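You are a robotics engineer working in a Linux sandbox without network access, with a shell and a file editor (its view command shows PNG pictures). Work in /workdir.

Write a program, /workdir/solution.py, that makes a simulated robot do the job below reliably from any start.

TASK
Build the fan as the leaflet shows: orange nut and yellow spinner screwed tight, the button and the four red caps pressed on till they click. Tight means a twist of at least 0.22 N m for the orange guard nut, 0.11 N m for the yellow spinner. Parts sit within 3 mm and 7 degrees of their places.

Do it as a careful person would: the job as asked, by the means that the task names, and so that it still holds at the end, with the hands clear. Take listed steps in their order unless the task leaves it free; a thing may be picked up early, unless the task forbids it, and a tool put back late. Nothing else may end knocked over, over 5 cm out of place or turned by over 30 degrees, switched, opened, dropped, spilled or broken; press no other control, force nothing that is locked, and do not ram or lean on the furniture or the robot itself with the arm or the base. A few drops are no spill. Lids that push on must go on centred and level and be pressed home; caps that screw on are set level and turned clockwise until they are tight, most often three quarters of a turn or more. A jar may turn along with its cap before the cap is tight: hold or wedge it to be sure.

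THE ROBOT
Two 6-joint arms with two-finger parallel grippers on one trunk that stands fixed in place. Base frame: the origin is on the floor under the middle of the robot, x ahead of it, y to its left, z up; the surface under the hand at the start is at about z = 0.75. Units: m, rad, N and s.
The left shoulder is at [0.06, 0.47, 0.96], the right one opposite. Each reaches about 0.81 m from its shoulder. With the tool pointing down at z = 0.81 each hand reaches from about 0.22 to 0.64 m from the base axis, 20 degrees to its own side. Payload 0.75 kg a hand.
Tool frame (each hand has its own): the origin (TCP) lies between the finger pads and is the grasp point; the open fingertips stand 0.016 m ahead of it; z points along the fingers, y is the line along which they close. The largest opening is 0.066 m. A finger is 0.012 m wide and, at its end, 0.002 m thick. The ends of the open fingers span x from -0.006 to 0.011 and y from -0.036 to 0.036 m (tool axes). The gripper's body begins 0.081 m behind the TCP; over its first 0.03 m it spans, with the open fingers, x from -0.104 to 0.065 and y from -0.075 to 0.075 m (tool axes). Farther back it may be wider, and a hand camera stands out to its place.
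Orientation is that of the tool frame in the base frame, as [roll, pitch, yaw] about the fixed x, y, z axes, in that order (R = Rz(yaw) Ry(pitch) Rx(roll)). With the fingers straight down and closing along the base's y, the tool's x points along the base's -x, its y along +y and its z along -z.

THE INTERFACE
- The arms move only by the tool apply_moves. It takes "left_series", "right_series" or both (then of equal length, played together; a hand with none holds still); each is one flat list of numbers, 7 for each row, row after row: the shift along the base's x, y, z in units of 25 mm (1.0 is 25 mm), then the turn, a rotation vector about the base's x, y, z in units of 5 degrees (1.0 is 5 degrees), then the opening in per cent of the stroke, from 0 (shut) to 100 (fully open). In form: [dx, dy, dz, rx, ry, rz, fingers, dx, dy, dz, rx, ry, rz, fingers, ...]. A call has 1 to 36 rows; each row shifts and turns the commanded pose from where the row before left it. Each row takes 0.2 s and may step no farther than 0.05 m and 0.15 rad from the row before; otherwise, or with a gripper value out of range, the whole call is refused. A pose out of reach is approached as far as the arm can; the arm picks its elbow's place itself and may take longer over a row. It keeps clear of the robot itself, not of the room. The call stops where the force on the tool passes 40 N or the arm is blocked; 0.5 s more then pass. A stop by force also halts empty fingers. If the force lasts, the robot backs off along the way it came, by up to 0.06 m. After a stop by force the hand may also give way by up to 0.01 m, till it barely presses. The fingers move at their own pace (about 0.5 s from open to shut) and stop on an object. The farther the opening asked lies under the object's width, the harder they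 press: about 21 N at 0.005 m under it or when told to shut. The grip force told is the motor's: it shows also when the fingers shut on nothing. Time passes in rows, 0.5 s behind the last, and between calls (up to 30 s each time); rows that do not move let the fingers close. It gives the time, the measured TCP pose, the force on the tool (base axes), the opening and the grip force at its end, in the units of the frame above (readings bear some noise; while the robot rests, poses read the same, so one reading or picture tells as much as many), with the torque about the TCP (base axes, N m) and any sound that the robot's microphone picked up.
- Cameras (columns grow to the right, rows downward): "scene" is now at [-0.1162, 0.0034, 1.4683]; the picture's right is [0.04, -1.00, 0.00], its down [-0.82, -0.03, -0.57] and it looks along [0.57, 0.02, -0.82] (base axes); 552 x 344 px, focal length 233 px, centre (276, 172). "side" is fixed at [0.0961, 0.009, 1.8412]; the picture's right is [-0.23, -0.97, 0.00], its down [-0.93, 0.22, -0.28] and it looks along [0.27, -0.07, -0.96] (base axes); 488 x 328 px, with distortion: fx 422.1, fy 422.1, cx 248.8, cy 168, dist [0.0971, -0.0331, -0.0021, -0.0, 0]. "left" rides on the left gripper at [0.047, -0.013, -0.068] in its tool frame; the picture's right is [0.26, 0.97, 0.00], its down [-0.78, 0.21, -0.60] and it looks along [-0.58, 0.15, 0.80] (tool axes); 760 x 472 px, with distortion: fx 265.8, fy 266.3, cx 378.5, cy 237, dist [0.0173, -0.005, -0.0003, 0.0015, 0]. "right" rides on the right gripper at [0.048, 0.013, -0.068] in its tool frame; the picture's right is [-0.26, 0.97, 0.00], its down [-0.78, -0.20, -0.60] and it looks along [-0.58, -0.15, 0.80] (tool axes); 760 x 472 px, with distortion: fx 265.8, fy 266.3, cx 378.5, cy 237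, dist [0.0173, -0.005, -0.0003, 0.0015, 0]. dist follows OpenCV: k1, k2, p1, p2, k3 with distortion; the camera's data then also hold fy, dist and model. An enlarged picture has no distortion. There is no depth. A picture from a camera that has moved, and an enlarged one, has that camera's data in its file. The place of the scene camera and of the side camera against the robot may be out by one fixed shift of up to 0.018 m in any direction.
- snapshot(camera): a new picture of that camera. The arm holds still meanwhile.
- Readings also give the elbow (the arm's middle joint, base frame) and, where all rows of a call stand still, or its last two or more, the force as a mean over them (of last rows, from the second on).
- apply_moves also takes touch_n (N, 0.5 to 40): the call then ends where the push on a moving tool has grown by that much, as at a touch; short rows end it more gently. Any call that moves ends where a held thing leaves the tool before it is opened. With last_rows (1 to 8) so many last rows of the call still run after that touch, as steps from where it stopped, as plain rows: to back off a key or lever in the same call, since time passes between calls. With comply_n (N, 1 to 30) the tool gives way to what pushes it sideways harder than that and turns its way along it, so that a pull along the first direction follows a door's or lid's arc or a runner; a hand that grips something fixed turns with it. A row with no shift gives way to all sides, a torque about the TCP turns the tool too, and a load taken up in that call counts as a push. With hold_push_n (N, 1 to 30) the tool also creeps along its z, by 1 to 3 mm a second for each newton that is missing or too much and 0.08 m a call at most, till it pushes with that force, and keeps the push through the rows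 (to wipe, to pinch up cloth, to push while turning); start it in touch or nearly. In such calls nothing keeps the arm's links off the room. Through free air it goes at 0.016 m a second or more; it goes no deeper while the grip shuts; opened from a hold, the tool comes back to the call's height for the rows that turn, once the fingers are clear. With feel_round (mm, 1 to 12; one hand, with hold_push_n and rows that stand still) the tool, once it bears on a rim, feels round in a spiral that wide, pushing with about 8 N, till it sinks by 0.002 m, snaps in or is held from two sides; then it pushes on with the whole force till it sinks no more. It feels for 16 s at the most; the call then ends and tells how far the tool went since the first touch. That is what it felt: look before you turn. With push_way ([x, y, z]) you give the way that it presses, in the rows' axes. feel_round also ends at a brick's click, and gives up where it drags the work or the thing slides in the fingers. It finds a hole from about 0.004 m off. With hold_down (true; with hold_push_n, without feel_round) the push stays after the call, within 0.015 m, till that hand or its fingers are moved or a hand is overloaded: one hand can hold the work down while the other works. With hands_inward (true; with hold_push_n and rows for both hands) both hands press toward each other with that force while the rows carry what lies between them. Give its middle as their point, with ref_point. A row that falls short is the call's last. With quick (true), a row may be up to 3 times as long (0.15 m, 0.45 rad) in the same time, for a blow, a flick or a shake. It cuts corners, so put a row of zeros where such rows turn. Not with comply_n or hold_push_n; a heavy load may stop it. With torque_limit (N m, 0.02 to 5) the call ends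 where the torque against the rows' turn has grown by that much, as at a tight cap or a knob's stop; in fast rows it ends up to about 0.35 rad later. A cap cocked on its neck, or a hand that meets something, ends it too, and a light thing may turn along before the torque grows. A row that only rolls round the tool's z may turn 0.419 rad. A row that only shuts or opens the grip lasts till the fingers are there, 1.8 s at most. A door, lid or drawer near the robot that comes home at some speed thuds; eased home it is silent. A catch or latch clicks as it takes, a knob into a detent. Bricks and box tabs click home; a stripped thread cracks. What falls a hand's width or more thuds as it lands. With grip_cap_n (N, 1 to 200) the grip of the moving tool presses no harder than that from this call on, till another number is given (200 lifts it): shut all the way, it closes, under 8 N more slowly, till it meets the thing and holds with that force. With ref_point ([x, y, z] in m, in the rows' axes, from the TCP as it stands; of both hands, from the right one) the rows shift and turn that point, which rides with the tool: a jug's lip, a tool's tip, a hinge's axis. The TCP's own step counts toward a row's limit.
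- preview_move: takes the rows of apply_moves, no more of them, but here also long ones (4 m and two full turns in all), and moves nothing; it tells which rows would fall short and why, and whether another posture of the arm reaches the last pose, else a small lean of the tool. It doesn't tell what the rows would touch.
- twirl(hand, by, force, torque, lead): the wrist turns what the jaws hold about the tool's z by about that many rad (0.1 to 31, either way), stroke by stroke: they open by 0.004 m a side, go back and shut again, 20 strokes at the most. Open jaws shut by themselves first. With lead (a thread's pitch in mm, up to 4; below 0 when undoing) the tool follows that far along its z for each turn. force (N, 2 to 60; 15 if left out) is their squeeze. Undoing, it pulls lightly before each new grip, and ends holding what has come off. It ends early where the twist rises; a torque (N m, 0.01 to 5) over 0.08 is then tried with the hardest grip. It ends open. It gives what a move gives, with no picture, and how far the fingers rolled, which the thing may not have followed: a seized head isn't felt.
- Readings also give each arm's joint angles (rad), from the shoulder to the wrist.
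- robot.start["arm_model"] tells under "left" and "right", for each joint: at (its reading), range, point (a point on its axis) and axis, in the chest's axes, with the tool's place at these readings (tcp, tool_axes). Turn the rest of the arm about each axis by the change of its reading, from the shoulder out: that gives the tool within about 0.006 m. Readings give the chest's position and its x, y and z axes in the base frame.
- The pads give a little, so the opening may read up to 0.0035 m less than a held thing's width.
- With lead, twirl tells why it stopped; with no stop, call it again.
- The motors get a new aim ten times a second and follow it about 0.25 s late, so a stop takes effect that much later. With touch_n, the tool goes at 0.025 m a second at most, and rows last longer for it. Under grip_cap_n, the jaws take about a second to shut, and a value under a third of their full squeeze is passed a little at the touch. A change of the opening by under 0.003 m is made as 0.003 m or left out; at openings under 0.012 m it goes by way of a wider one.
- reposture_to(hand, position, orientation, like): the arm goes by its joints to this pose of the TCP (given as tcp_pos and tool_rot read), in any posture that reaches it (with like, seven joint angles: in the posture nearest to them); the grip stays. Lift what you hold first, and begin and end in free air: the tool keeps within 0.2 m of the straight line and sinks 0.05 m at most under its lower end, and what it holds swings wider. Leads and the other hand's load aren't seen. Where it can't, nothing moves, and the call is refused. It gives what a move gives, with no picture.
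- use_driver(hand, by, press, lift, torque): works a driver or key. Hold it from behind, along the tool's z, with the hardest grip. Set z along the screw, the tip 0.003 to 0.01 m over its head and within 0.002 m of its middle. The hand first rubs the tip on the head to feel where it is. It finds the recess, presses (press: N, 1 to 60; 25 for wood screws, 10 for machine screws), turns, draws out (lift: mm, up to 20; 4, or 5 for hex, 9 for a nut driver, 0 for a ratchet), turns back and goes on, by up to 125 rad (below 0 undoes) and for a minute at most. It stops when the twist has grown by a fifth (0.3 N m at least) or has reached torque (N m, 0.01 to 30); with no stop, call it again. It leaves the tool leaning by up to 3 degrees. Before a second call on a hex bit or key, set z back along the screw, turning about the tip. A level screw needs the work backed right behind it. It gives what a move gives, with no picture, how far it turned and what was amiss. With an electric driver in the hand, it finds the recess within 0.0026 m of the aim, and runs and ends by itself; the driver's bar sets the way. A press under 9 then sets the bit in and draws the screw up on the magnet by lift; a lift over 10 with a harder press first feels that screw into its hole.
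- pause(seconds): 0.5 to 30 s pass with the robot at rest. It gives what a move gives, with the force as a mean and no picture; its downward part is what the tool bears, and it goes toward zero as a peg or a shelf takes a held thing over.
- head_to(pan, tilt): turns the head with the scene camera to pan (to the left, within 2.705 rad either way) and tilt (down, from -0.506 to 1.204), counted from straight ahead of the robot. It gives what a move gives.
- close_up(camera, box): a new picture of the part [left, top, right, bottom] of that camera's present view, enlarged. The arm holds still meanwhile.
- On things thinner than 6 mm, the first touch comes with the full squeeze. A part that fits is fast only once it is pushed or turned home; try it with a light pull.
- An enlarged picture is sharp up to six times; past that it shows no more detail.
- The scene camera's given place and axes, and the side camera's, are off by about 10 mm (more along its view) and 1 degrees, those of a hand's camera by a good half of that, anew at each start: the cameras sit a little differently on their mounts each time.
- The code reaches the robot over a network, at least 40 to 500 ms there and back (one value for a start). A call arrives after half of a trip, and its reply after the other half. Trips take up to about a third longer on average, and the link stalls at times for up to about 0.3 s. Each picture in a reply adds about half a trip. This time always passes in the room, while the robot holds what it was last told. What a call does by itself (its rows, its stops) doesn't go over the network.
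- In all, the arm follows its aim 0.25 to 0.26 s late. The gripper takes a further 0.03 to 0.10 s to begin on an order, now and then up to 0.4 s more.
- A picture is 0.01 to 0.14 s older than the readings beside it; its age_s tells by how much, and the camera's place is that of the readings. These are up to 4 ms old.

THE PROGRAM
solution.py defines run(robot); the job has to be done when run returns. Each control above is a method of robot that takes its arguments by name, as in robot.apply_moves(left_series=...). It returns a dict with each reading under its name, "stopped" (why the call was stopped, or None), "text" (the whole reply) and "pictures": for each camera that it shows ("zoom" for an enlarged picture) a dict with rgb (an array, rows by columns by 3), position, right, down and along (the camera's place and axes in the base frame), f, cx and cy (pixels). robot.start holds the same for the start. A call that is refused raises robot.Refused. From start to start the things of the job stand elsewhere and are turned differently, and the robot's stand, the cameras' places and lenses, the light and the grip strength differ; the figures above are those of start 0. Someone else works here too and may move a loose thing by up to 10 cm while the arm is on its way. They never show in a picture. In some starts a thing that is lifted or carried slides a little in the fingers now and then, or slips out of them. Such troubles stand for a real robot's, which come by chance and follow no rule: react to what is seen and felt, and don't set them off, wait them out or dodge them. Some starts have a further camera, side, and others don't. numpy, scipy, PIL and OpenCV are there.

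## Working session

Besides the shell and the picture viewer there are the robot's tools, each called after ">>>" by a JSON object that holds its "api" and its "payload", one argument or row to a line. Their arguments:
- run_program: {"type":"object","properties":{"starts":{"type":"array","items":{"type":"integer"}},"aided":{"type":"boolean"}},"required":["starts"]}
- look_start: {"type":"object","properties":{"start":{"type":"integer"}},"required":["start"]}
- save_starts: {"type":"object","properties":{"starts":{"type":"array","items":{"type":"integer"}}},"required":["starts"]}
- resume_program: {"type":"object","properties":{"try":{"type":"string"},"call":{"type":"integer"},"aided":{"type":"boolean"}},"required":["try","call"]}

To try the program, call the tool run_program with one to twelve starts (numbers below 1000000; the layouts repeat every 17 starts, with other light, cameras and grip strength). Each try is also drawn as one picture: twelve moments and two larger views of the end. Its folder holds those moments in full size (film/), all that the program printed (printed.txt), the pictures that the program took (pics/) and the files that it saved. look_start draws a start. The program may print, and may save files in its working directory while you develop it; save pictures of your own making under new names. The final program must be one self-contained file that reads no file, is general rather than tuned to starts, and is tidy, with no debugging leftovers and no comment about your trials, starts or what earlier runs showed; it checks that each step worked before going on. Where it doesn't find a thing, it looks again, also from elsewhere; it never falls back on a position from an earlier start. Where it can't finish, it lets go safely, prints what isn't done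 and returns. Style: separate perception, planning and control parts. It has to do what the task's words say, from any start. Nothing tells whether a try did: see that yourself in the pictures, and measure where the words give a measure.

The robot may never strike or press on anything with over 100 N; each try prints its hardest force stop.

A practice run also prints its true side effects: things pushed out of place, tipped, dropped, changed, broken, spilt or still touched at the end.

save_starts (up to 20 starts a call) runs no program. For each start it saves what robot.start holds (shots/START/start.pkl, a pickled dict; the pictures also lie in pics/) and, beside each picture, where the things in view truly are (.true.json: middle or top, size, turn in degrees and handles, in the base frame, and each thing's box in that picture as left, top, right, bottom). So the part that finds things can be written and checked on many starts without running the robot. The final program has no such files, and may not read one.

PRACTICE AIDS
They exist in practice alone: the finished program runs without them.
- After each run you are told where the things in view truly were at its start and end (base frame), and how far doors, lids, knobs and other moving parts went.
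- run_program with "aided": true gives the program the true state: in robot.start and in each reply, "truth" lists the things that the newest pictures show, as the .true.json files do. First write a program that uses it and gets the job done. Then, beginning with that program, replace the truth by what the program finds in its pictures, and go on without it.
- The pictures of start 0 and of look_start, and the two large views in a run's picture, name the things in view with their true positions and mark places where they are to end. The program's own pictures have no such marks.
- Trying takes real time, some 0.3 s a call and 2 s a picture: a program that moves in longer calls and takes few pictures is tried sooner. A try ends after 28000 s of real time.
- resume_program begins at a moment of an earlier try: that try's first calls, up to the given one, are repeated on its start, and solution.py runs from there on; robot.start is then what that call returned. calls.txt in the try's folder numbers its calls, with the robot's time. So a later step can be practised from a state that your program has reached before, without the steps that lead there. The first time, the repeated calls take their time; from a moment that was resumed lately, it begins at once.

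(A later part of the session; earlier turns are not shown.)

>>> {"api": "run_program", "payload": {
  "starts": [0,2,7],
  "aided": true
}}

```text
start 0: the program ran to its end; ended at 520 s after 389 calls; force stops 0; side effects: none; picture: runs/049_start0/film.png
truly, at the start (base frame, m): fan foot with motor middle [0.523, -0.029, 0.835], turned -69.0 degrees; rear guard middle [0.5, 0.31, 0.785], turned -90.0 degrees; blue propeller middle [0.37, 0.165, 0.771], turned -90.0 degrees; front guard middle [0.471, -0.379, 0.785], turned -17.0 degrees; black push button middle [0.455, -0.199, 0.766], turned 150.0 degrees; orange guard nut middle [0.57, -0.19, 0.764], turned 85.0 degrees; yellow spinner middle [0.291, -0.168, 0.768], turned 87.0 degrees; red guard cap middle [0.275, -0.148, 0.758], turned 86.0 degrees; red guard cap middle [0.311, -0.371, 0.766], turned 111.0 degrees; red guard cap middle [0.39, -0.234, 0.766], turned 35.0 degrees; red guard cap middle [0.314, -0.29, 0.766], turned 68.0 degrees; fan parts board middle [0.445, 0.01, 0.754], turned -90.0 degrees; desk fan leaflet middle [0.766, 0.008, 0.883], turned -95.0 degrees
truly, at the end (base frame, m): fan foot with motor middle [0.523, -0.029, 0.835], turned -69.0 degrees; rear guard middle [0.5, 0.31, 0.785], turned -90.0 degrees; blue propeller middle [0.37, 0.165, 0.771], turned -90.0 degrees; front guard middle [0.471, -0.379, 0.785], turned -17.0 degrees; black push button middle [0.458, -0.056, 0.788], turned -71.0 degrees; orange guard nut middle [0.57, -0.19, 0.764], turned 85.0 degrees; yellow spinner middle [0.291, -0.168, 0.768], turned 87.0 degrees; red guard cap middle [0.275, -0.148, 0.758], turned 86.0 degrees; red guard cap middle [0.311, -0.371, 0.766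], turned 111.0 degrees; red guard cap middle [0.39, -0.234, 0.766], turned 35.0 degrees; red guard cap middle [0.314, -0.29, 0.766], turned 68.0 degrees; fan parts board middle [0.445, 0.01, 0.754], turned -90.0 degrees; desk fan leaflet middle [0.766, 0.008, 0.883], turned -95.0 degrees
truly, parts that move: clothes peg jaw turns from 0 (shut) to 18 (open) degrees: -0 at the start, -0 to -0 on the way, -0 at the end; clothes peg jaw turns from 0 (shut) to 18 (open) degrees: -0 at the start, -0 to -0 on the way, -0 at the end; clothes peg jaw turns from 0 (shut) to 18 (open) degrees: -0 at the start, -0 to -0 on the way, -0 at the end; clothes peg jaw turns from 0 (shut) to 18 (open) degrees: -0 at the start, -0 to -0 on the way, -0 at the end
248 Setback: the button does not go onto its seat.
halted
calls 389 cpu 53 wall 351

start 2: the program ran to its end; ended at 204 s after 110 calls; force stops 0; side effects: none; picture: runs/049_start2/film.png
truly, at the start (base frame, m): fan foot with motor middle [0.506, 0.161, 0.835], turned -90.0 degrees; rear guard middle [0.55, 0.46, 0.785], turned -90.0 degrees; blue propeller middle [0.42, 0.315, 0.771], turned -90.0 degrees; front guard middle [0.573, -0.183, 0.785], turned 72.0 degrees; black push button middle [0.328, -0.122, 0.762], turned -11.0 degrees; orange guard nut middle [0.554, -0.015, 0.764], turned 88.0 degrees; yellow spinner middle [0.451, -0.019, 0.768], turned 38.0 degrees; red guard cap middle [0.368, 0.051, 0.766], turned 97.0 degrees; red guard cap middle [0.354, -0.255, 0.759], turned -13.0 degrees; red guard cap middle [0.422, -0.144, 0.766], turned 178.0 degrees; red guard cap middle [0.428, -0.237, 0.766], turned -65.0 degrees; fan parts board middle [0.495, 0.16, 0.754], turned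 -90.0 degrees
truly, at the end (base frame, m): fan foot with motor middle [0.506, 0.161, 0.835], turned -90.0 degrees; rear guard middle [0.55, 0.46, 0.785], turned -90.0 degrees; blue propeller middle [0.42, 0.315, 0.771], turned -90.0 degrees; front guard middle [0.573, -0.183, 0.785], turned 72.0 degrees; black push button middle [0.435, 0.16, 0.788], turned 107.0 degrees; orange guard nut middle [0.554, -0.015, 0.764], turned 88.0 degrees; yellow spinner middle [0.451, -0.019, 0.768], turned 38.0 degrees; red guard cap middle [0.368, 0.051, 0.766], turned 97.0 degrees; red guard cap middle [0.354, -0.255, 0.759], turned -13.0 degrees; red guard cap middle [0.422, -0.144, 0.766], turned 178.0 degrees; red guard cap middle [0.428, -0.237, 0.766], turned -65.0 degrees; fan parts board middle [0.495, 0.16, 0.754], turned -90.0 degrees; clothes peg jaw middle [0.55, -0.529, 0.86], turned to -0.0 degrees (shut 0.0, open 18.0); clothes peg middle [0.561, -0.529, 0.86], turned -89.0 degrees; clothes peg middle [0.549, -0.618, 0.86], turned -85.0 degrees; clothes peg jaw middle [0.588, -0.529, 0.86], turned to -0.0 degrees (shut 0.0, open 18.0)
truly, parts that move: clothes peg jaw turns from 0 (shut) to 18 (open) degrees: -0 at the start, -0 to -0 on the way, -0 at the end; clothes peg jaw turns from 0 (shut) to 18 (open) degrees: -0 at the start, -0 to -0 on the way, -0 at the end; clothes peg jaw turns from 0 (shut) to 18 (open) degrees: -0 at the start, -0 to -0 on the way, -0 at the end; clothes peg jaw turns from 0 (shut) to 18 (open) degrees: -0 at the start, -0 to -0 on the way, -0 at the end; clothes peg jaw turns from 0 (shut) to 18 (open) degrees: -0 at the start, -0 to -0 on the way, -0 at the end
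halted
calls 110 cpu 56 wall 169

start 7: the program ran to its end; ended at 199 s after 93 calls; force stops 0; side effects: none; picture: runs/049_start7/film.png
truly, at the start (base frame, m): fan foot with motor middle [0.486, 0.095, 0.835], turned 82.0 degrees; rear guard middle [0.55, 0.41, 0.785], turned -90.0 degrees; blue propeller middle [0.42, 0.265, 0.771], turned -90.0 degrees; front guard middle [0.621, -0.241, 0.784], turned -127.0 degrees; black push button middle [0.466, -0.029, 0.766], turned -123.0 degrees; orange guard nut middle [0.586, -0.041, 0.764], turned -114.0 degrees; yellow spinner middle [0.378, -0.093, 0.768], turned 105.0 degrees; red guard cap middle [0.346, -0.211, 0.766], turned -108.0 degrees; red guard cap middle [0.376, -0.31, 0.758], turned -5.0 degrees; red guard cap middle [0.47, -0.122, 0.766], turned -161.0 degrees; red guard cap middle [0.437, -0.265, 0.766], turned 79.0 degrees; fan parts board middle [0.495, 0.11, 0.754], turned -90.0 degrees
truly, at the end (base frame, m): fan foot with motor middle [0.486, 0.095, 0.835], turned 82.0 degrees; rear guard middle [0.55, 0.41, 0.785], turned -90.0 degrees; blue propeller middle [0.42, 0.265, 0.771], turned -90.0 degrees; front guard middle [0.621, -0.241, 0.784], turned -127.0 degrees; black push button middle [0.466, -0.029, 0.766], turned -123.0 degrees; orange guard nut middle [0.586, -0.041, 0.764], turned -114.0 degrees; yellow spinner middle [0.378, -0.093, 0.768], turned 105.0 degrees; red guard cap middle [0.346, -0.211, 0.766], turned -108.0 degrees; red guard cap middle [0.436, -0.19, 0.766], turned 31.0 degrees; red guard cap middle [0.47, -0.122, 0.766], turned -161.0 degrees; red guard cap middle [0.437, -0.265, 0.766], turned 79.0 degrees; fan parts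 board middle [0.495, 0.11, 0.754], turned -90.0 degrees; tumble dryer water tank middle [0.558, -0.612, 0.768], slid to 0.0 (shut 0.0, open 0.2)
truly, parts that move: clothes peg jaw turns from 0 (shut) to 18 (open) degrees: -0 at the start, -0 to -0 on the way, -0 at the end; clothes peg jaw turns from 0 (shut) to 18 (open) degrees: -0 at the start, -0 to -0 on the way, -0 at the end; clothes peg jaw turns from 0 (shut) to 18 (open) degrees: -0 at the start, -0 to -0 on the way, -0 at the end; clothes peg jaw turns from 0 (shut) to 18 (open) degrees: -0 at the start, -0 to -0 on the way, -0 at the end; clothes peg jaw turns from 0 (shut) to 18 (open) degrees: -0 at the start, -0 to -0 on the way, -0 at the end; clothes peg jaw turns from 0 (shut) to 18 (open) degrees: -0 at the start, -0 to -0 on the way, -0 at the end; clothes peg jaw turns from 0 (shut) to 18 (open) degrees: -0 at the start, -0 to -0 on the way, -0 at the end; tumble dryer water tank slides from 0 (shut) to 200 (open) mm: 0 at the start, 0 to 0 on the way, 0 at the end
halted
calls 93 cpu 162 wall 269
```

```bash
cd /workdir; cat runs/049_start2/trace.txt | cut -c1-190
```

```text
   7 shot 0 scene 1
  11 shot 1 scene 4
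  11 . 0.47/439 rear guard [518.5 423.9 753.4] tilt 4.1 yaw 90.7 err [-29.6 -35.5  -4.3] tilt 0 moved [-1.5  3.9 -3.6 -1.3  3.9  1.5]
  11 . 0.61/417 propeller [402.2 286.6 752.5] tilt 4.4 yaw -2.6 err [-17.1 -27.6  -4.6] tilt 0 moved [ 4.7  1.6 -4.5 -3.3  2.9 -2.5]
  11 . 0.35/264 front guard [ 545.5 -190.1  754.7] tilt 3.6 yaw 70.6 err [-26.2  -5.8  -2.3] tilt 0 moved [ 0.5 -5.1 -2.3 -2.6  2.6 -1.5]
  11 . 0.77/290 foot [548.4 148.7 709.7] tilt 0.8 yaw 179.7 err [ 14.2 -12.5 -46.9] tilt 0 moved [ 43.4  11.2 -47.3   0.3   0.8  -2.2]
  11 . 0.78/767 rear guard [563.2 448.6 709.2] tilt 0.9 yaw 89.9 err [ 13.7 -11.3 -48.4] tilt 0 moved [ 44.7  24.8 -44.2   1.2  -3.   -0.8]
  11 . 0.94/629 propeller [431.5 303.1 713.1] tilt 0.8 yaw -2.1 err [ 11.7 -11.9 -43.9] tilt 0 moved [ 29.3  16.5 -39.3   3.1  -2.2   0.5]
  11 . 0.56/419 front guard [ 584.6 -196.   709.7] tilt 1.0 yaw 72.1 err [ 12.2 -13.  -47.3] tilt 0 moved [ 39.1  -5.9 -45.    2.5  -1.5   1.4]
  11 calibrate_arm left 
  11   try_viewpoint left [408.8 209.3 990. ]
  12    -> True  
  13   shot 2 left 1
  14   shot 3 left 1
  14   .fingers 0.98/308
  14   . 0.82/231 foot [531.7 152.8 767.7] tilt 2.4 yaw 179.8 err [-3.7 -4.8 10.6] tilt 0 moved [-0.8  0.3 10.7 -2.4 -0.1 -2.1]
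  14   . 0.88/360 rear guard [548.2 453.4 755.1] tilt 2.3 yaw 89.5 err [-1.8 -5.5 -2.6] tilt 0 moved [ 2.2  2.  -1.9 -2.3 -0.1 -1.2]
  14   . 0.95/343 propeller [416.9 308.7 761.9] tilt 2.4 yaw -2.3 err [-3.1 -5.7  4.8] tilt 0 moved [-2.8 -0.3  4.9 -2.4 -0.1  0.3]
  14   try_viewpoint left [444.8  88.1 990. ]
  15    -> True  
  16   shot 4 left 1
  16   .fingers 0.98/308
  16   . 0.87/239 foot [536.2 167.7 757.3] tilt 0.3 yaw -179.9 err [1.  6.2 0.4] tilt 0 moved [ 0.1  1.5  0.3  0.3  0.  -0.2]
  16   . 0.83/121 propeller [419.9 321.4 757.9] tilt 0.2 yaw -1.5 err [-0.   6.4  0.9] tilt 0 moved [-2.1  0.5  0.9  0.1  0.2  0.1]
  16   try_viewpoint left [568.2 282.1 990. ]
  17    -> True  
  18   shot 5 left 1
  18   .fingers 1.00/315
  18   . 0.67/145 foot [536.2 159.3 751.5] tilt 2.1 yaw -179.7 err [-0.   0.9 -5.9] tilt 0 moved [ 0.3 -7.  -5.5 -2.1 -0.7 -0.2]
  18   . 0.87/293 propeller [419.8 321.2 756.9] tilt 0.5 yaw -1.5 err [-0.3  6.2 -0.1] tilt 0 moved [ 0.8  1.1 -0.2  0.1 -0.5 -0.1]
  18   try_viewpoint left [417.3 241.5 980. ]
  19    -> True  
  20   shot 6 left 1
  20   .fingers 0.98/309
  20   . 0.61/162 foot [541.5 162.2 753.1] tilt 1.5 yaw -178.6 err [ 4.3  1.3 -4.7] tilt 0 moved [ 6.2 -3.9 -4.  -0.7 -1.4  0.8]
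  20   try_viewpoint left [366.8 468.4 920. ]
  21    -> True  
  22   shot 7 left 1
  22   .fingers 0.98/308
  22   . 0.28/32 foot [534.3 166.  756.7] tilt 1.0 yaw -177.9 err [-2.   4.7 -0.7] tilt 0 moved [-1.4 -0.6 -0.2 -0.6 -0.7  1.5]
  22   . 0.86/324 rear guard [545.3 466.8 755.7] tilt 0.2 yaw 90.5 err [-4.6  6.8 -1.9] tilt 0 moved [-1.4 -0.8 -1.2  0.1  0.1 -0.1]
  22   . 0.90/232 propeller [416.2 320.6 756.4] tilt 0.2 yaw -1.5 err [-3.8  5.6 -0.6] tilt 0 moved [-2.1 -0.4 -0.6  0.1  0.2 -0.2]
  22   try_viewpoint left [518.8 370.  920. ]
  23    -> True  
  24   shot 8 left 1
  24   .fingers 0.93/293
  24   . 0.93/325 rear guard [546.2 466.4 756.5] tilt 0.2 yaw 90.6 err [-3.8  6.5 -1.1] tilt 0 moved [-0.1  0.2 -0.1 -0.1 -0.1 -0. ]
  24   . 0.95/277 propeller [418.  319.7 757.3] tilt 0.3 yaw -1.3 err [-2.1  4.7  0.3] tilt 0 moved [ 0.1  0.1  0.2 -0.1 -0.2 -0.1]
  24   try_viewpoint left [622.9 406.3 920. ]
  25    -> True  
  26   shot 9 left 1
  26   .fingers 0.95/299
  26   . 0.69/166 foot [535.1 166.8 757.2] tilt 0.3 yaw -179.1 err [-0.5  5.1  0.1] tilt 0 moved [-0.4  1.3  0.1  0.2 -0.2  0.3]
  26   . 0.79/280 rear guard [546.3 466.5 756.6] tilt 0.1 yaw 90.6 err [-3.7  6.5 -1. ] tilt 0 moved [ 0.2  0.2  0.   0.  -0.1  0. ]
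  26   . 0.91/94 propeller [417.6 319.9 756.3] tilt 0.1 yaw -1.4 err [-2.4  4.8 -0.7] tilt 0 moved [-0.2  0.2 -0.7  0.1  0.1 -0.1]
  26   try_viewpoint left [519.7 562.7 920. ]
  28    -> True  
  29   shot 10 left 1
  29   .fingers 1.00/314
  29   . 0.62/120 foot [534.5 163.7 755.5] tilt 0.3 yaw -179.6 err [-0.6  2.1 -1.4] tilt 0 moved [-0.3 -1.9 -1.7  0.3  0.1 -0.3]
  29   . 0.78/282 rear guard [545.5 466.4 756.4] tilt 0.2 yaw 90.7 err [-4.4  6.4 -1.2] tilt 0 moved [-0.2  0.3 -0.1  0.2  0.2  0. ]
  29   . 0.95/20 propeller [417.2 316.1 753.2] tilt 0.2 yaw -2.2 err [-2.9  1.1 -3.8] tilt 0 moved [-0.2 -3.3 -3.9  0.2 -0.  -0.9]
  29   try_viewpoint left [623.1 525.  920. ]
  30    -> True  
  31   shot 11 left 1
  31   .fingers 0.98/309
  31   . 0.55/98 foot [532.4 162.3 755.5] tilt 0.1 yaw 179.5 err [-2.8  1.7 -1.5] tilt 0 moved [-2.1 -3.1 -1.6 -0.1  0.1 -1.2]
  31   . 0.80/289 rear guard [545.6 466.2 756.6] tilt 0.1 yaw 90.6 err [-4.4  6.2 -1. ] tilt 0 moved [ 0.1  0.2  0.2  0.1 -0.  -0. ]
  31   . 0.83/138 propeller [416.7 319.6 756.5] tilt 0.1 yaw -1.5 err [-3.2  4.6 -0.5] tilt 0 moved [-0.4  0.3 -0.7  0.1  0.1 -0.3]
  34   shot 12 left 2
  34   .fingers 0.96/267
  34  -> None [-6.  -3.4  7.9] [ 0.1  0.3 -0.4 -0.   0.   0.1  1.8  1.1 -1. ] scene [-22.1   7.7  36.4  -0.   -0.9   0.9] (3s)
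  34 calibrate_arm right 
  34   try_viewpoint right [383.8 -36.3 990. ]
  36    -> True  
  37   shot 13 right 1
  38   shot 14 right 1
  38   .fingers 1.00/297
  38   . 0.73/210 foot [561.5 154.8 762. ] tilt 1.5 yaw 174.7 err [24.8 -4.8  4.5] tilt 0 moved [ 2.   1.6  5.   1.  -1.2 -1.4]
  38   . 0.65/258 front guard [ 567.  -192.   757.8] tilt 1.4 yaw 67.0 err [-6.5 -9.4  0.8] tilt 0 moved [ 2.5 -1.6  0.8  0.8 -1.2 -1.3]
  38   try_viewpoint right [446.3 -90.2 990. ]
  39    -> True  
  40   shot 15 right 1
  40   .fingers None
  40   . 0.98/105 foot [530.6 160.7 756.8] tilt 0.0 yaw -179.8 err [-4.7 -0.5 -0.2] tilt 0 moved [ 4.4 12.8 -0.2  0.   0.   4.8]
  40   try_viewpoint right [314.9   8.1 990. ]
  41    -> True  
  42   shot 16 right 1
  42   .fingers 0.98/291
  42   . 0.97/111 foot [532.2 160.3 757.1] tilt 0.7 yaw 179.7 err [-3.3 -1.5  0.1] tilt 0 moved [ 1.  -0.3  0.   0.6 -0.1 -0.3]
  42   . 0.47/162 front guard [ 568.2 -184.4  758. ] tilt 0.9 yaw 71.8 err [-4.6 -1.   1. ] tilt 0 moved [-0.6 -0.4  0.9 -0.7  0.4 -0.5]
  42   try_viewpoint right [447.6  48.6 980. ]
  43    -> True  
  44   shot 17 right 1
  44   .fingers 0.96/285
  44   . 0.77/206 foot [531.6 160.3 757.5] tilt 0.3 yaw -180.0 err [-4.  -1.1  0.4] tilt 0 moved [ 0.3 -0.5  0.4  0.2 -0.2 -0.1]
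  44   . 0.92/243 propeller [416.4 315.2 756.8] tilt 0.2 yaw -1.8 err [-3.6  0.2 -0.2] tilt 0 moved [ 0.8 -0.7 -0.2  0.  -0.2  0. ]
  44   try_viewpoint right [ 411.5 -272.5  920. ]
  45    -> True  
  46   shot 18 right 1
  46   .fingers 0.99/295
  46   . 0.64/225 front guard [ 567.8 -182.7  756.3] tilt 0.3 yaw 72.4 err [-5.1  0.4 -0.7] tilt 0 moved [-0.6  1.5 -0.9 -0.1  0.2  0.2]
  46   try_viewpoint right [ 592.6 -280.   920. ]
  47    -> True  
  48   shot 19 right 1
  48   .fingers 0.95/281
  48   . 0.65/243 front guard [ 568.6 -184.   755.7] tilt 0.4 yaw 72.3 err [-4.5 -0.8 -1.3] tilt 0 moved [ 0.1 -1.  -1.3 -0.2 -0.4  0. ]
  48   try_viewpoint right [ 576.7 -237.3  920. ]
  49    -> True  
  50   shot 20 right 1
  50   .fingers 0.98/292
  50   . 0.93/86 foot [529.9 174.3 749.3] tilt 1.6 yaw -177.6 err [-7.6 11.9 -8.6] tilt 0 moved [-0.8 14.1 -7.8 -0.1 -1.7  2.4]
  50   . 0.74/308 front guard [ 568.1 -183.8  757.2] tilt 0.2 yaw 72.3 err [-4.8 -0.9  0.2] tilt 0 moved [0.3 0.  0.5 0.2 0.1 0. ]
  50   try_viewpoint right [ 497.4 -113.   920. ]
  52    -> True  
  53   shot 21 right 1
  53   .fingers 0.98/293
  53   . 0.60/223 front guard [ 568.  -183.5  756.5] tilt 0.3 yaw 72.2 err [-4.8 -0.4 -0.5] tilt 0 moved [ 0.   0.3 -0.3 -0.   0.1 -0.1]
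  53   try_viewpoint right [ 526.9 -148.4  920. ]
  54    -> True  
  55   shot 22 right 1
  55   .fingers 0.97/289
  55   . 0.73/291 front guard [ 568.2 -183.6  756.9] tilt 0.3 yaw 72.3 err [-4.7 -0.6 -0.1] tilt 0 moved [0.2 0.1 0.2 0.2 0.2 0.1]
  58   shot 23 right 2
  58   .fingers 0.98/277
  58  -> None [ 4.9  3.5 -1.6] [-0.1  0.1 -0.1 -0.2  0.   0.2  0.3  1.2 -5.3] scene [-27.2   9.9  36.7   0.   -0.8   0.2] (4s)
  58 === act 0 cpu 9 wall 62
  58 survey
  63   shot 24 scene 4
  63   . 0.79/372 foot [531.1 160.8 756.6] tilt 0.3 yaw -180.0 err [-4.1 -0.6 -0.4] tilt 0 moved [ 0.2  0.3 -0.5  0.3  0.1  0. ]
  63   . 0.78/702 rear guard [545.2 460.5 756.5] tilt 0.2 yaw -0.0 err [-4.8  0.6 -1.1] tilt 0 moved [ 2.7  3.  -0.5 -0.1  0.1 -0. ]
  63   . 0.94/658 propeller [414.8 315.2 757.4] tilt 0.1 yaw -1.9 err [-5.2  0.2  0.4] tilt 0 moved [ 2.3  0.2  0.4 -0.1  0.  -1.9]
  63   . 0.57/444 front guard [ 568.3 -183.6  757.5] tilt 0.1 yaw 72.2 err [-4.7 -0.6  0.5] tilt 0 moved [ 3.3 -1.1  0.5 -0.  -0.1  0.1]
  63   .s 0.85/172 nut [550.7 -15.4 755.4] tilt 0.5 yaw -0.0 err [-3.2 -0.4 -1.6] tilt 0
  63   .s 0.90/92 spinner [447.4 -19.3 755.9] tilt 0.1 yaw 0.0 err [-3.6 -0.3 -1.6] tilt 0
  63   .s 1.00/71 cap [363.6  50.8 756.3] tilt 0.2 yaw -0.0 err [-4.4 -0.2 -0.7] tilt 0
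  63   .s 1.00/58 cap [ 417.5 -144.9  756.6] tilt 0.1 yaw 0.0 err [-4.5 -0.9 -0.4] tilt 0
  63   .s 1.00/41 cap [ 428.7 -240.2  750. ] tilt 0.1 yaw 0.0 err [ 0.7 -3.2 -7. ] tilt 0
  63   .s 1.00/42 cap [ 344.5 -253.4  756.8] tilt 0.1 yaw 0.0 err [-9.5  1.6  6.8] tilt 0
  63   .s 0.91/80 button [ 325.4 -121.5  755.3] tilt 23.1 yaw -1.4 err [-6.   0.1  1.1] tilt 24
  63  -> None 
      foot [531.1 160.8 756.6] tilt 0.3 yaw -180.0 err [-4.1 -0.6 -0.4] tilt 0
      rear guard [545.2 460.5 756.5] tilt 0.2 yaw -0.0 err [-4.8  0.6 -1.1] tilt 0
      propeller [414.8 315.2 757.4] tilt 0.1 yaw -1.9 err [-5.2  0.2  0.4] tilt 0
      front guard [ 568.3 -183.6  757.5] tilt 0.1 yaw 72.2 err [-4.7 -0.6  0.5] tilt 0
      nut [550.7 -15.4 755.4] tilt 0.5 yaw -0.0 err [-3.2 -0.4 -1.6] tilt 0
      spinner [447.4 -19.3 755.9] tilt 0.1 yaw 0.0 err [-3.6 -0.3 -1.6] tilt 0
      cap [363.6  50.8 756.3] tilt 0.2 yaw -0.0 err [-4.4 -0.2 -0.7] tilt 0
      cap [ 417.5 -144.9  756.6] tilt 0.1 yaw 0.0 err [-4.5 -0.9 -0.4] tilt 0
      cap [ 428.7 -240.2  750. ] tilt 0.1 yaw 0.0 err [ 0.7 -3.2 -7. ] tilt 0
      cap [ 344.5 -253.4  756.8] tilt 0.1 yaw 0.0 err [-9.5  1.6  6.8] tilt 0
      button [ 325.4 -121.5  755.3] tilt 23.1 yaw -1.4 err [-6.   0.1  1.1] tilt 24
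      board [490. 165. 757.] 0.0 (3s)
  63 next_transfer
  63   plan_station 
  63    -> [403.  -61.4 757. ]  (41s)
  63  -> left button [ 325.4 -121.5  755.3] tilt 23.1 yaw -1.4 err [-6.   0.1  1.1] tilt 24 tilt 22 cost 1.3 step 0  (42s)
  63 take left button [ 325.4 -121.5  755.3] tilt 23.1 yaw -1.4 err [-6.   0.1  1.1] tilt 24 tilt 22 cost 1.3 step 0
  63   grasp left button [ 325.4 -121.5  755.3] tilt 23.1 yaw -1.4 err [-6.   0.1  1.1] tilt 24 tilt 22 cost 1.3 step 0
  66     shot 25 left 2
  66     .s 0.66/215 button [ 325.7 -120.   755.7] tilt 25.2 yaw -2.9 err [-5.8  1.2  1.4] tilt 24
  66     . 0.62/205 button [ 325.  -117.3  759.1] tilt 30.0 yaw -3.6 err [-7.3  4.7  4.5] tilt 24 moved [-0.4  4.2  3.8 -1.6 -7.  -2.8]
  66     .hole 0.04
  72     creep left 0.5 miss [ 0.1  0.4 -0.6] turn [ 0.4  0.5 -0. ] F [-6.4 16.1  3.7]
  73     shut 20.8 moved [ 0.7 -0.6  0.5]
  73    -> True  
  75   watch_load
  77     shot 26 left 2
  77     . 0.98/372 button [ 326.  -118.7  793.6] tilt 24.1 yaw -1.2 err [-5.3  0.3  1.3] tilt 24 moved [-0.5 -1.  -0.6  0.1  1.   0.3]
  77    ->  held [ 7.6 -0.4 23.8] [-21.7   1.5 -53. ] o 21.6 
  77  -> True  
  77 bring_home button
  78   sight_seat button
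  78     watch_load 
  80       shot 27 left 2
  80       . 0.84/238 button [433.3 156.7 818. ] tilt 0.9 yaw 114.9 err [-4.8 -0.2  0.5] tilt 1 moved [ 0.1  0.1 -0.2 -0.3 -0.1  0.4]
  80       . 0.83/236 button [433.3 156.7 818. ] tilt 0.8 yaw 116.1 err [-4.8 -0.2  0.5] tilt 1 moved [ 0.1  0.1 -0.2 -0.3 -0.   1.6]
  80      ->  held [ 7.6 -0.3 24.1] [-21.6   1.8 -53. ] o 20.8 
  80     . 0.76/271 foot [530.3 160.  758.7] tilt 0.2 yaw -179.9 err [-4.9 -1.4  1.7] tilt 0 moved [-0.8 -0.8  2.1  0.2  0.1  0.1]
  84   creep left -0.3 miss [0.5 0.5 0.3] turn [0.3 0.1 0. ] F [1.4 0.2 4. ]
  84   sight_seat button
  84     watch_load 
  86       shot 28 left 2
  86       . 1.00/286 button [429.7 159.5 800.8] tilt 0.4 yaw 114.6 err [-4.3  0.4  0.3] tilt 0 moved [-0.1 -0.   0.1  0.3 -0.2 -0.4]
  86      ->  held [ 7.6 -0.3 23.9] [-21.4   1.5 -53.1] o 20.8 
  86     . 0.77/254 foot [530.5 160.  758.6] tilt 0.2 yaw -179.9 err [-4.6 -1.2  1.6] tilt 0 moved [ 0.3  0.1 -0.1  0.1  0.1  0. ]
  86   insert button [0. 0. 0.] [0. 0. 0.]
  88     creep left -0.5 miss [ 1.9 -0.5  0.5] turn [-0.3  0.1  0.2] F [-0.7  1.8  3.4]
  91     creep left 9.0 miss [-0.4  1.4 -9. ] turn [0.7 0.4 0. ] F [-4.3  4.2  1.3]
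  98     creep left -0.4 miss [-0.4 -0.2  0.4] turn [ 0.4  0.1 -0.2] F [ 0.6 -0.2  4. ]
 104     REPLY None snap
 104     creep left 2.8 miss [-0.3  0.4 -2.8] turn [0.4 0.3 0.3] F [-2.7  2.6 14. ]
 104    -> -0.0012  
 104   press left 0
 104    -> None F [-2.7  2.6 14. ] 
 104   let_go left 0.0300
 108  -> True  
 108 height_on_seat left button
 110   shot 29 left 2
 110   . 0.77/385 foot [530.5 160.1 758.2] tilt 0.3 yaw -179.8 err [-4.5 -1.2  1.3] tilt 0 moved [-0.   0.  -0.3  0.1  0.2  0.1]
 110   . 0.98/232 button [431.  160.3 778.8] tilt 0.6 yaw 179.0 err [-4.   0.2 -0.7] tilt 0 moved [ 0.4  0.6 -0.9  0.4 -0.4 -0.8]
 110  -> -0.0019  
 110 === act 1 cpu 56 wall 169
 110 end cpu 56 wall 169
```

```bash
cd /workdir; awk '$1>=58' runs/049_start0/trace.txt | grep -v "^ *[0-9]* *shot" | cut -c1-170 | head -130
```

```text
  58   .fingers 0.97/268
  58  -> None [ 0.4 -3.   9.9] [ 0.6  0.4  0.7 -0.2  0.  -0.4  2.8 -1.6  0.9] scene [-6.8 -0.6 16.7  0.  -0.8  1. ] (3s)
  58 === act 0 cpu 8 wall 64
  58 survey
  63   . 0.70/320 foot [554.2 -12.8 756.4] tilt 0.0 yaw -157.8 err [ 4.   5.1 -0.6] tilt 0 moved [ 0.9 -0.4 -0.4  0.  -0.   0. ]
  63   . 0.80/775 rear guard [496.6 317.  756.9] tilt 0.2 yaw 1.0 err [-3.4  6.9 -0.7] tilt 0 moved [ 1.6  2.  -0.1  0.1 -0.2  1. ]
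  63   . 0.93/635 propeller [368.4 169.3 757.4] tilt 0.2 yaw -0.9 err [-1.7  4.3  0.4] tilt 0 moved [ 0.9 -0.7  0.4  0.1 -0.1 -0.9]
  63   . 0.59/427 front guard [ 479.1 -373.6  756.9] tilt 0.2 yaw 73.9 err [ 8.   5.4 -0.1] tilt 0 moved [ 1.6 -1.1 -0.1  0.1 -0.2  1.8]
  63   .s 0.84/152 nut [ 576.3 -183.1  755.6] tilt 0.5 yaw 0.0 err [ 6.3  6.9 -1.3] tilt 0
  63   .s 0.89/91 spinner [ 297.7 -166.6  754.9] tilt 14.5 yaw 2.0 err [ 4.3  2.5 -3. ] tilt 0
  63   .s 0.95/70 cap [ 287.5 -146.8  758. ] tilt 89.2 yaw -178.7 err [3.5 1.9 0.2] tilt 90
  63   .s 1.00/67 cap [ 395.6 -230.   756.4] tilt 0.1 yaw 0.0 err [ 5.6  4.1 -0.6] tilt 0
  63   .s 1.00/55 cap [ 320.1 -287.3  756.7] tilt 0.1 yaw -0.0 err [ 6.1  2.8 -0.3] tilt 0
  63   .s 0.95/40 cap [ 318.4 -368.2  756.7] tilt 0.1 yaw -0.0 err [ 7.4  2.8 -0.3] tilt 0
  63   .s 1.00/81 button [ 460.4 -193.8  756.1] tilt 0.1 yaw -0.0 err [ 5.4  5.2 -1.4] tilt 0
  63  -> None 
      foot [554.2 -12.8 756.4] tilt 0.0 yaw -157.8 err [ 4.   5.1 -0.6] tilt 0
      rear guard [496.6 317.  756.9] tilt 0.2 yaw 1.0 err [-3.4  6.9 -0.7] tilt 0
      propeller [368.4 169.3 757.4] tilt 0.2 yaw -0.9 err [-1.7  4.3  0.4] tilt 0
      front guard [ 479.1 -373.6  756.9] tilt 0.2 yaw 73.9 err [ 8.   5.4 -0.1] tilt 0
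      nut [ 576.3 -183.1  755.6] tilt 0.5 yaw 0.0 err [ 6.3  6.9 -1.3] tilt 0
      spinner [ 297.7 -166.6  754.9] tilt 14.5 yaw 2.0 err [ 4.3  2.5 -3. ] tilt 0
      cap [ 287.5 -146.8  758. ] tilt 89.2 yaw -178.7 err [3.5 1.9 0.2] tilt 90
      cap [ 395.6 -230.   756.4] tilt 0.1 yaw 0.0 err [ 5.6  4.1 -0.6] tilt 0
      cap [ 320.1 -287.3  756.7] tilt 0.1 yaw -0.0 err [ 6.1  2.8 -0.3] tilt 0
      cap [ 318.4 -368.2  756.7] tilt 0.1 yaw -0.0 err [ 7.4  2.8 -0.3] tilt 0
      button [ 460.4 -193.8  756.1] tilt 0.1 yaw -0.0 err [ 5.4  5.2 -1.4] tilt 0
      board [445.  20. 757.] 1.0 
  63 next_transfer
  63   plan_station 
  63    -> [358.8 -26.8 757. ]  (35s)
  63  -> right button [ 460.4 -193.8  756.1] tilt 0.1 yaw -0.0 err [ 5.4  5.2 -1.4] tilt 0 tilt -8 cost 0.2 step 0  (35s)
  63 take right button [ 460.4 -193.8  756.1] tilt 0.1 yaw -0.0 err [ 5.4  5.2 -1.4] tilt 0 tilt -8 cost 0.2 step 0
  63   grasp right button [ 460.4 -193.8  756.1] tilt 0.1 yaw -0.0 err [ 5.4  5.2 -1.4] tilt 0 tilt -8 cost 0.2 step 0
  66     .s 0.97/311 button [ 459.5 -193.6  757.2] tilt 0.4 yaw 0.0 err [ 4.5  5.4 -0.3] tilt 0
  66     .hole 0.03
  72     creep left -1.9 miss [2.4 1.  1.5] turn [ 0.5 -0.3 -0.1] F [-3.7 -3.8  2.4]
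  73     shut 20.6 moved [-0.4  0.9 -0.2]
  73    -> True  
  75   watch_load
  77     . 1.00/343 button [ 455.5 -195.1  797.2] tilt 0.5 yaw 0.5 err [ 4.5  5.  -0.3] tilt 1 moved [-0.2  0.1  0.5  0.  -0.3  0.6]
  77    ->  held [-0.1  0.1 19.6] [  8.7  -0.1 -56.6] o 20.6 
  77  -> True  
  77 bring_home button
  79   sight_seat button
  79     watch_load 
  81       . 1.00/286 button [463.4 -47.6 812.2] tilt 0.6 yaw 147.6 err [ 3.3  6.4 -1.3] tilt 1 moved [-0.1 -0.  -0.1 -0.1 -0.4  0.2]
  81      ->  held [-0.2  0.1 19.7] [  8.3  -0.2 -56.7] o 20.6 
  81     . 0.89/314 foot [554.7 -12.3 757.3] tilt 0.3 yaw -157.8 err [4.9 5.4 0.4] tilt 0 moved [0.6 0.5 0.9 0.2 0.2 0. ]
  83   creep left -0.7 miss [0.6 2.4 0.7] turn [ 0.4 -0.6  0.3] F [-6.  -7.   1.7]
  83   sight_seat button
  83     watch_load 
  85       . 0.99/309 button [462.3 -52.1 798.8] tilt 1.0 yaw 147.1 err [ 3.5  5.9 -0.7] tilt 1 moved [-0.  -0.   0.1  0.1  0.2  0.2]
  85      ->  held [-0.2  0.1 19.7] [  8.5  -0.1 -56.7] o 20.6 
  85     . 0.89/271 foot [554.5 -12.1 757. ] tilt 0.1 yaw -157.8 err [4.5 5.8 0.1] tilt 0 moved [-0.2  0.2 -0.3  0.   0.1 -0. ]
  85   insert button [0. 0. 0.] [0. 0. 0.]
  88     creep left 0.7 miss [-0.6  0.1 -0.7] turn [-0.1 -0.3  0.3] F [ 0.5 -0.2  2.1]
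  93     creep left 2.1 miss [ 0.5 -1.1 -2.1] turn [-0.3  0.5 -0.5] F [ 6.2  7.8 -0.2]
  96     creep left 7.9 miss [-2.4 -1.8 -7.9] turn [-0.9  0.4  0.6] F [ 7.8  9.7 -1.3]
 100     creep left 14.9 miss [  0.2  -2.3 -14.9] turn [-0.6  0.4 -0.5] F [0.2 1.8 1.3]
 108     creep left 12.2 miss [ -2.2  -0.9 -12.2] turn [-0.7  0.4  0.3] F [3.7 3.9 8.9]
 108    -> 0.0082  
 113   creep left 3.7 miss [-2.7 -0.1 -3.7] turn [-0.5  0.8 -0.2] F [ 7.3  7.8 -2.7]
 113   sight_seat button
 113     watch_load 
 115       . 1.00/321 button [464.3 -49.7 802.9] tilt 0.6 yaw 147.5 err [ 4.3  6.2 -0.6] tilt 1 moved [0.  0.  0.  0.1 0.1 0.4]
 115      ->  held [-0.2  0.1 19.6] [  8.6  -0.  -56.7] o 20.6 
 115     . 0.88/262 foot [554.7 -12.1 757. ] tilt 0.4 yaw -157.8 err [4.9 5.5 0.1] tilt 0 moved [ 0.2  0.  -0.   0.2  0.3  0.1]
 115   insert button [0. 0. 0.] [0. 0. 0.]
 118     creep left 8.4 miss [-0.8 -1.4 -8.4] turn [-0.9  0.6  0.1] F [3.1 3.5 1.9]
 122     creep left 0.7 miss [-0.1 -0.2 -0.7] turn [ 0.4 -0.4  0.1] F [-10.4 -13.2   1.7]
 126     creep left 12.3 miss [ -3.5  -3.8 -12.3] turn [-0.4  0.3 -0.1] F [1.2 0.9 9.1]
 126    -> 0.0083  
 128   creep left 0.2 miss [ 0.  -1.8 -0.2] turn [ 0.2 -0.6  0.2] F [ 0.8  0.1 -4.9]
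 128   sight_seat button
 128     watch_load 
 130       . 1.00/309 button [462.7 -48.  799.5] tilt 0.9 yaw 147.3 err [ 3.8  6.  -1. ] tilt 1 moved [-0.  -0.  -0.  -0.1 -0.1  0.3]
 130      ->  held [-0.2  0.1 19.7] [  8.5  -0.1 -56.7] o 20.6 
 130     . 0.89/278 foot [554.3 -12.1 756.6] tilt 0.5 yaw -157.8 err [ 4.5  5.3 -0.4] tilt 0 moved [-0.4  0.  -0.4  0.4  0.3  0. ]
 130   insert button [0. 0. 0.] [1. 0. 0.]
 134     creep left 0.4 miss [ 0.3 -0.9 -0.4] turn [-0.2  0.2 -0.4] F [12.  13.4 -2.7]
 137     creep left 14.2 miss [ -3.9  -0.8 -14.2] turn [-0.7  0.6  0.6] F [ 6.7  6.4 -0.5]
 143     creep left -0.8 miss [ 1.4 -0.3  0.8] turn [-0.1 -0.1 -0.2] F [-1.5 -1.6  2.8]
 146     creep left 8.7 miss [-2.5 -0.1 -8.7] turn [-0.2  0.4 -0.2] F [-5.4 -6.  -0.2]
 152     creep left 20.2 miss [ -0.1  -3.7 -20.2] turn [-1.1  0.8 -0.1] F [4.4 5.7 0.6]
 152    -> 0.0162  
 156   creep left 14.8 miss [ -1.   -3.6 -14.8] turn [-1.   0.8 -0.2] F [ 9.1  9.7 -1.2]
 156   sight_seat button
 156     watch_load 
 158       . 1.00/281 button [463.7 -46.3 813.9] tilt 1.5 yaw 148.1 err [ 3.7  6.5 -0.6] tilt 2 moved [ 0.  -0.   0.2  0.1  0.7  0.7]
 158      ->  held [-0.2  0.1 19.5] [  9.1  -0.  -56.6] o 20.6 
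 158     . 0.86/324 foot [554.6 -12.1 757.2] tilt 0.3 yaw -157.8 err [4.8 5.5 0.3] tilt 0 moved [ 0.3 -0.1  0.6  0.2  0.2 -0. ]
 158   insert button [0. 0. 0.] [-1.  0.  0.]
 161     creep left 18.8 miss [ -2.8   0.9 -18.8] turn [-0.5  0.5  0.1] F [2.4 1.6 2.3]
 165     creep left -1.0 miss [ 2.6 -0.4  1. ] turn [ 0.2 -0.5 -0. ] F [-5.1 -6.1  1.9]
 169     creep left 4.5 miss [-2.8 -0.7 -4.5] turn [-0.2  0.3 -0. ] F [ 6.4  8.6 -1.4]
 174     creep left 8.6 miss [ 1.  -0.1 -8.6] turn [-0.3  0.2 -0.1] F [-5.7 -6.4  1.3]
 181     creep left 12.5 miss [ -3.9  -1.4 -12.5] turn [-0.6  0.6  0. ] F [0.1 0.2 5.9]
 181    -> 0.0085  
 187   creep left 0.6 miss [-0.7  0.3 -0.6] turn [-0.5  0.4  0. ] F [10.4 10.9 -2. ]
 187   sight_seat button
 187     watch_load 
 189       . 1.00/316 button [463.5 -49.6 800. ] tilt 0.8 yaw 147.4 err [ 3.5  6.3 -0.5] tilt 1 moved [-0.   0.  -0.   0.1 -0.1  0.3]
 189      ->  held [-0.2  0.1 19.5] [  9.    0.1 -56.6] o 20.6 
 189     . 0.87/256 foot [554.6 -12.  757. ] tilt 0.2 yaw -157.9 err [4.8 5.8 0.1] tilt 0 moved [-0.   0.2 -0.1  0.1  0.2 -0.1]
 189   insert button [0. 0. 0.] [0. 1. 0.]
 193     creep left 2.3 miss [-0.8  0.1 -2.3] turn [-0.4  0.3  0.2] F [-5.9 -8.3  1.8]
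 199     creep left 1.2 miss [ 0.6  0.2 -1.2] turn [-0.2  0.2  0.1] F [ 2.   1.4 -0.4]
 202     creep left 13.2 miss [ -1.7  -2.9 -13.2] turn [-0.6  0.5  0.1] F [-0.5  1.6 -0.7]
 208     creep left -0.9 miss [0.1 1.7 0.9] turn [-0.1  0.2  0.3] F [-4.  -5.5  2.6]
 214     creep left 14.9 miss [ -0.2  -1.2 -14.9] turn [-0.7  0.6 -0.3] F [6.2 6.7 0. ]
 214    -> 0.0109  
 218   creep left 12.1 miss [ -0.7  -3.9 -12.1] turn [-1.1  0.7 -0.3] F [-9.3 -9.6  0.3]
 218   sight_seat button
 218     watch_load 
 220       . 1.00/281 button [463.5 -45.5 811.6] tilt 1.3 yaw 147.6 err [ 3.5  6.3 -0.9] tilt 2 moved [ 0.  -0.   0.1  0.   0.2  0.2]
 220      ->  held [-0.1  0.2 19.4] [  9.2   0.1 -56.6] o 20.6 
 220     . 0.88/321 foot [554.5 -12.1 757.2] tilt 0.3 yaw -157.8 err [4.7 5.5 0.2] tilt 0 moved [-0.2 -0.1  0.1  0.2  0.2  0. ]
 220   insert button [0. 0. 0.] [ 0. -1.  0.]
 227     creep left -0.0 miss [-1.1  0.5  0. ] turn [-0.5  0.3  0.3] F [0.9 2.5 2.6]
 230     creep left 7.9 miss [-0.4 -2.  -7.9] turn [-0.1  0.1 -0.2] F [-0.5  0.5 -1.6]
 238     creep left 1.4 miss [-0.7 -0.4 -1.4] turn [-0.7  0.5  0.3] F [5.5 5.6 0.6]
 241     creep left 9.0 miss [ 0.3 -2.  -9. ] turn [-0.2  0.2  0.1] F [-5.2 -5.9 -0.3]
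 246     creep left 21.2 miss [ -1.6  -0.6 -21.2] turn [-0.7  0.5 -0.3] F [ 5.1  7.5 -0.6]
 246    -> 0.0172  
 248 PRINT Setback: the button does not go onto its seat.
 248 recover
 250 === act 1 cpu 47 wall 247
 250 put_back
 250   set_down [ 459.5 -193.6  757.2] [ 2.7  1.2 19.2]
```

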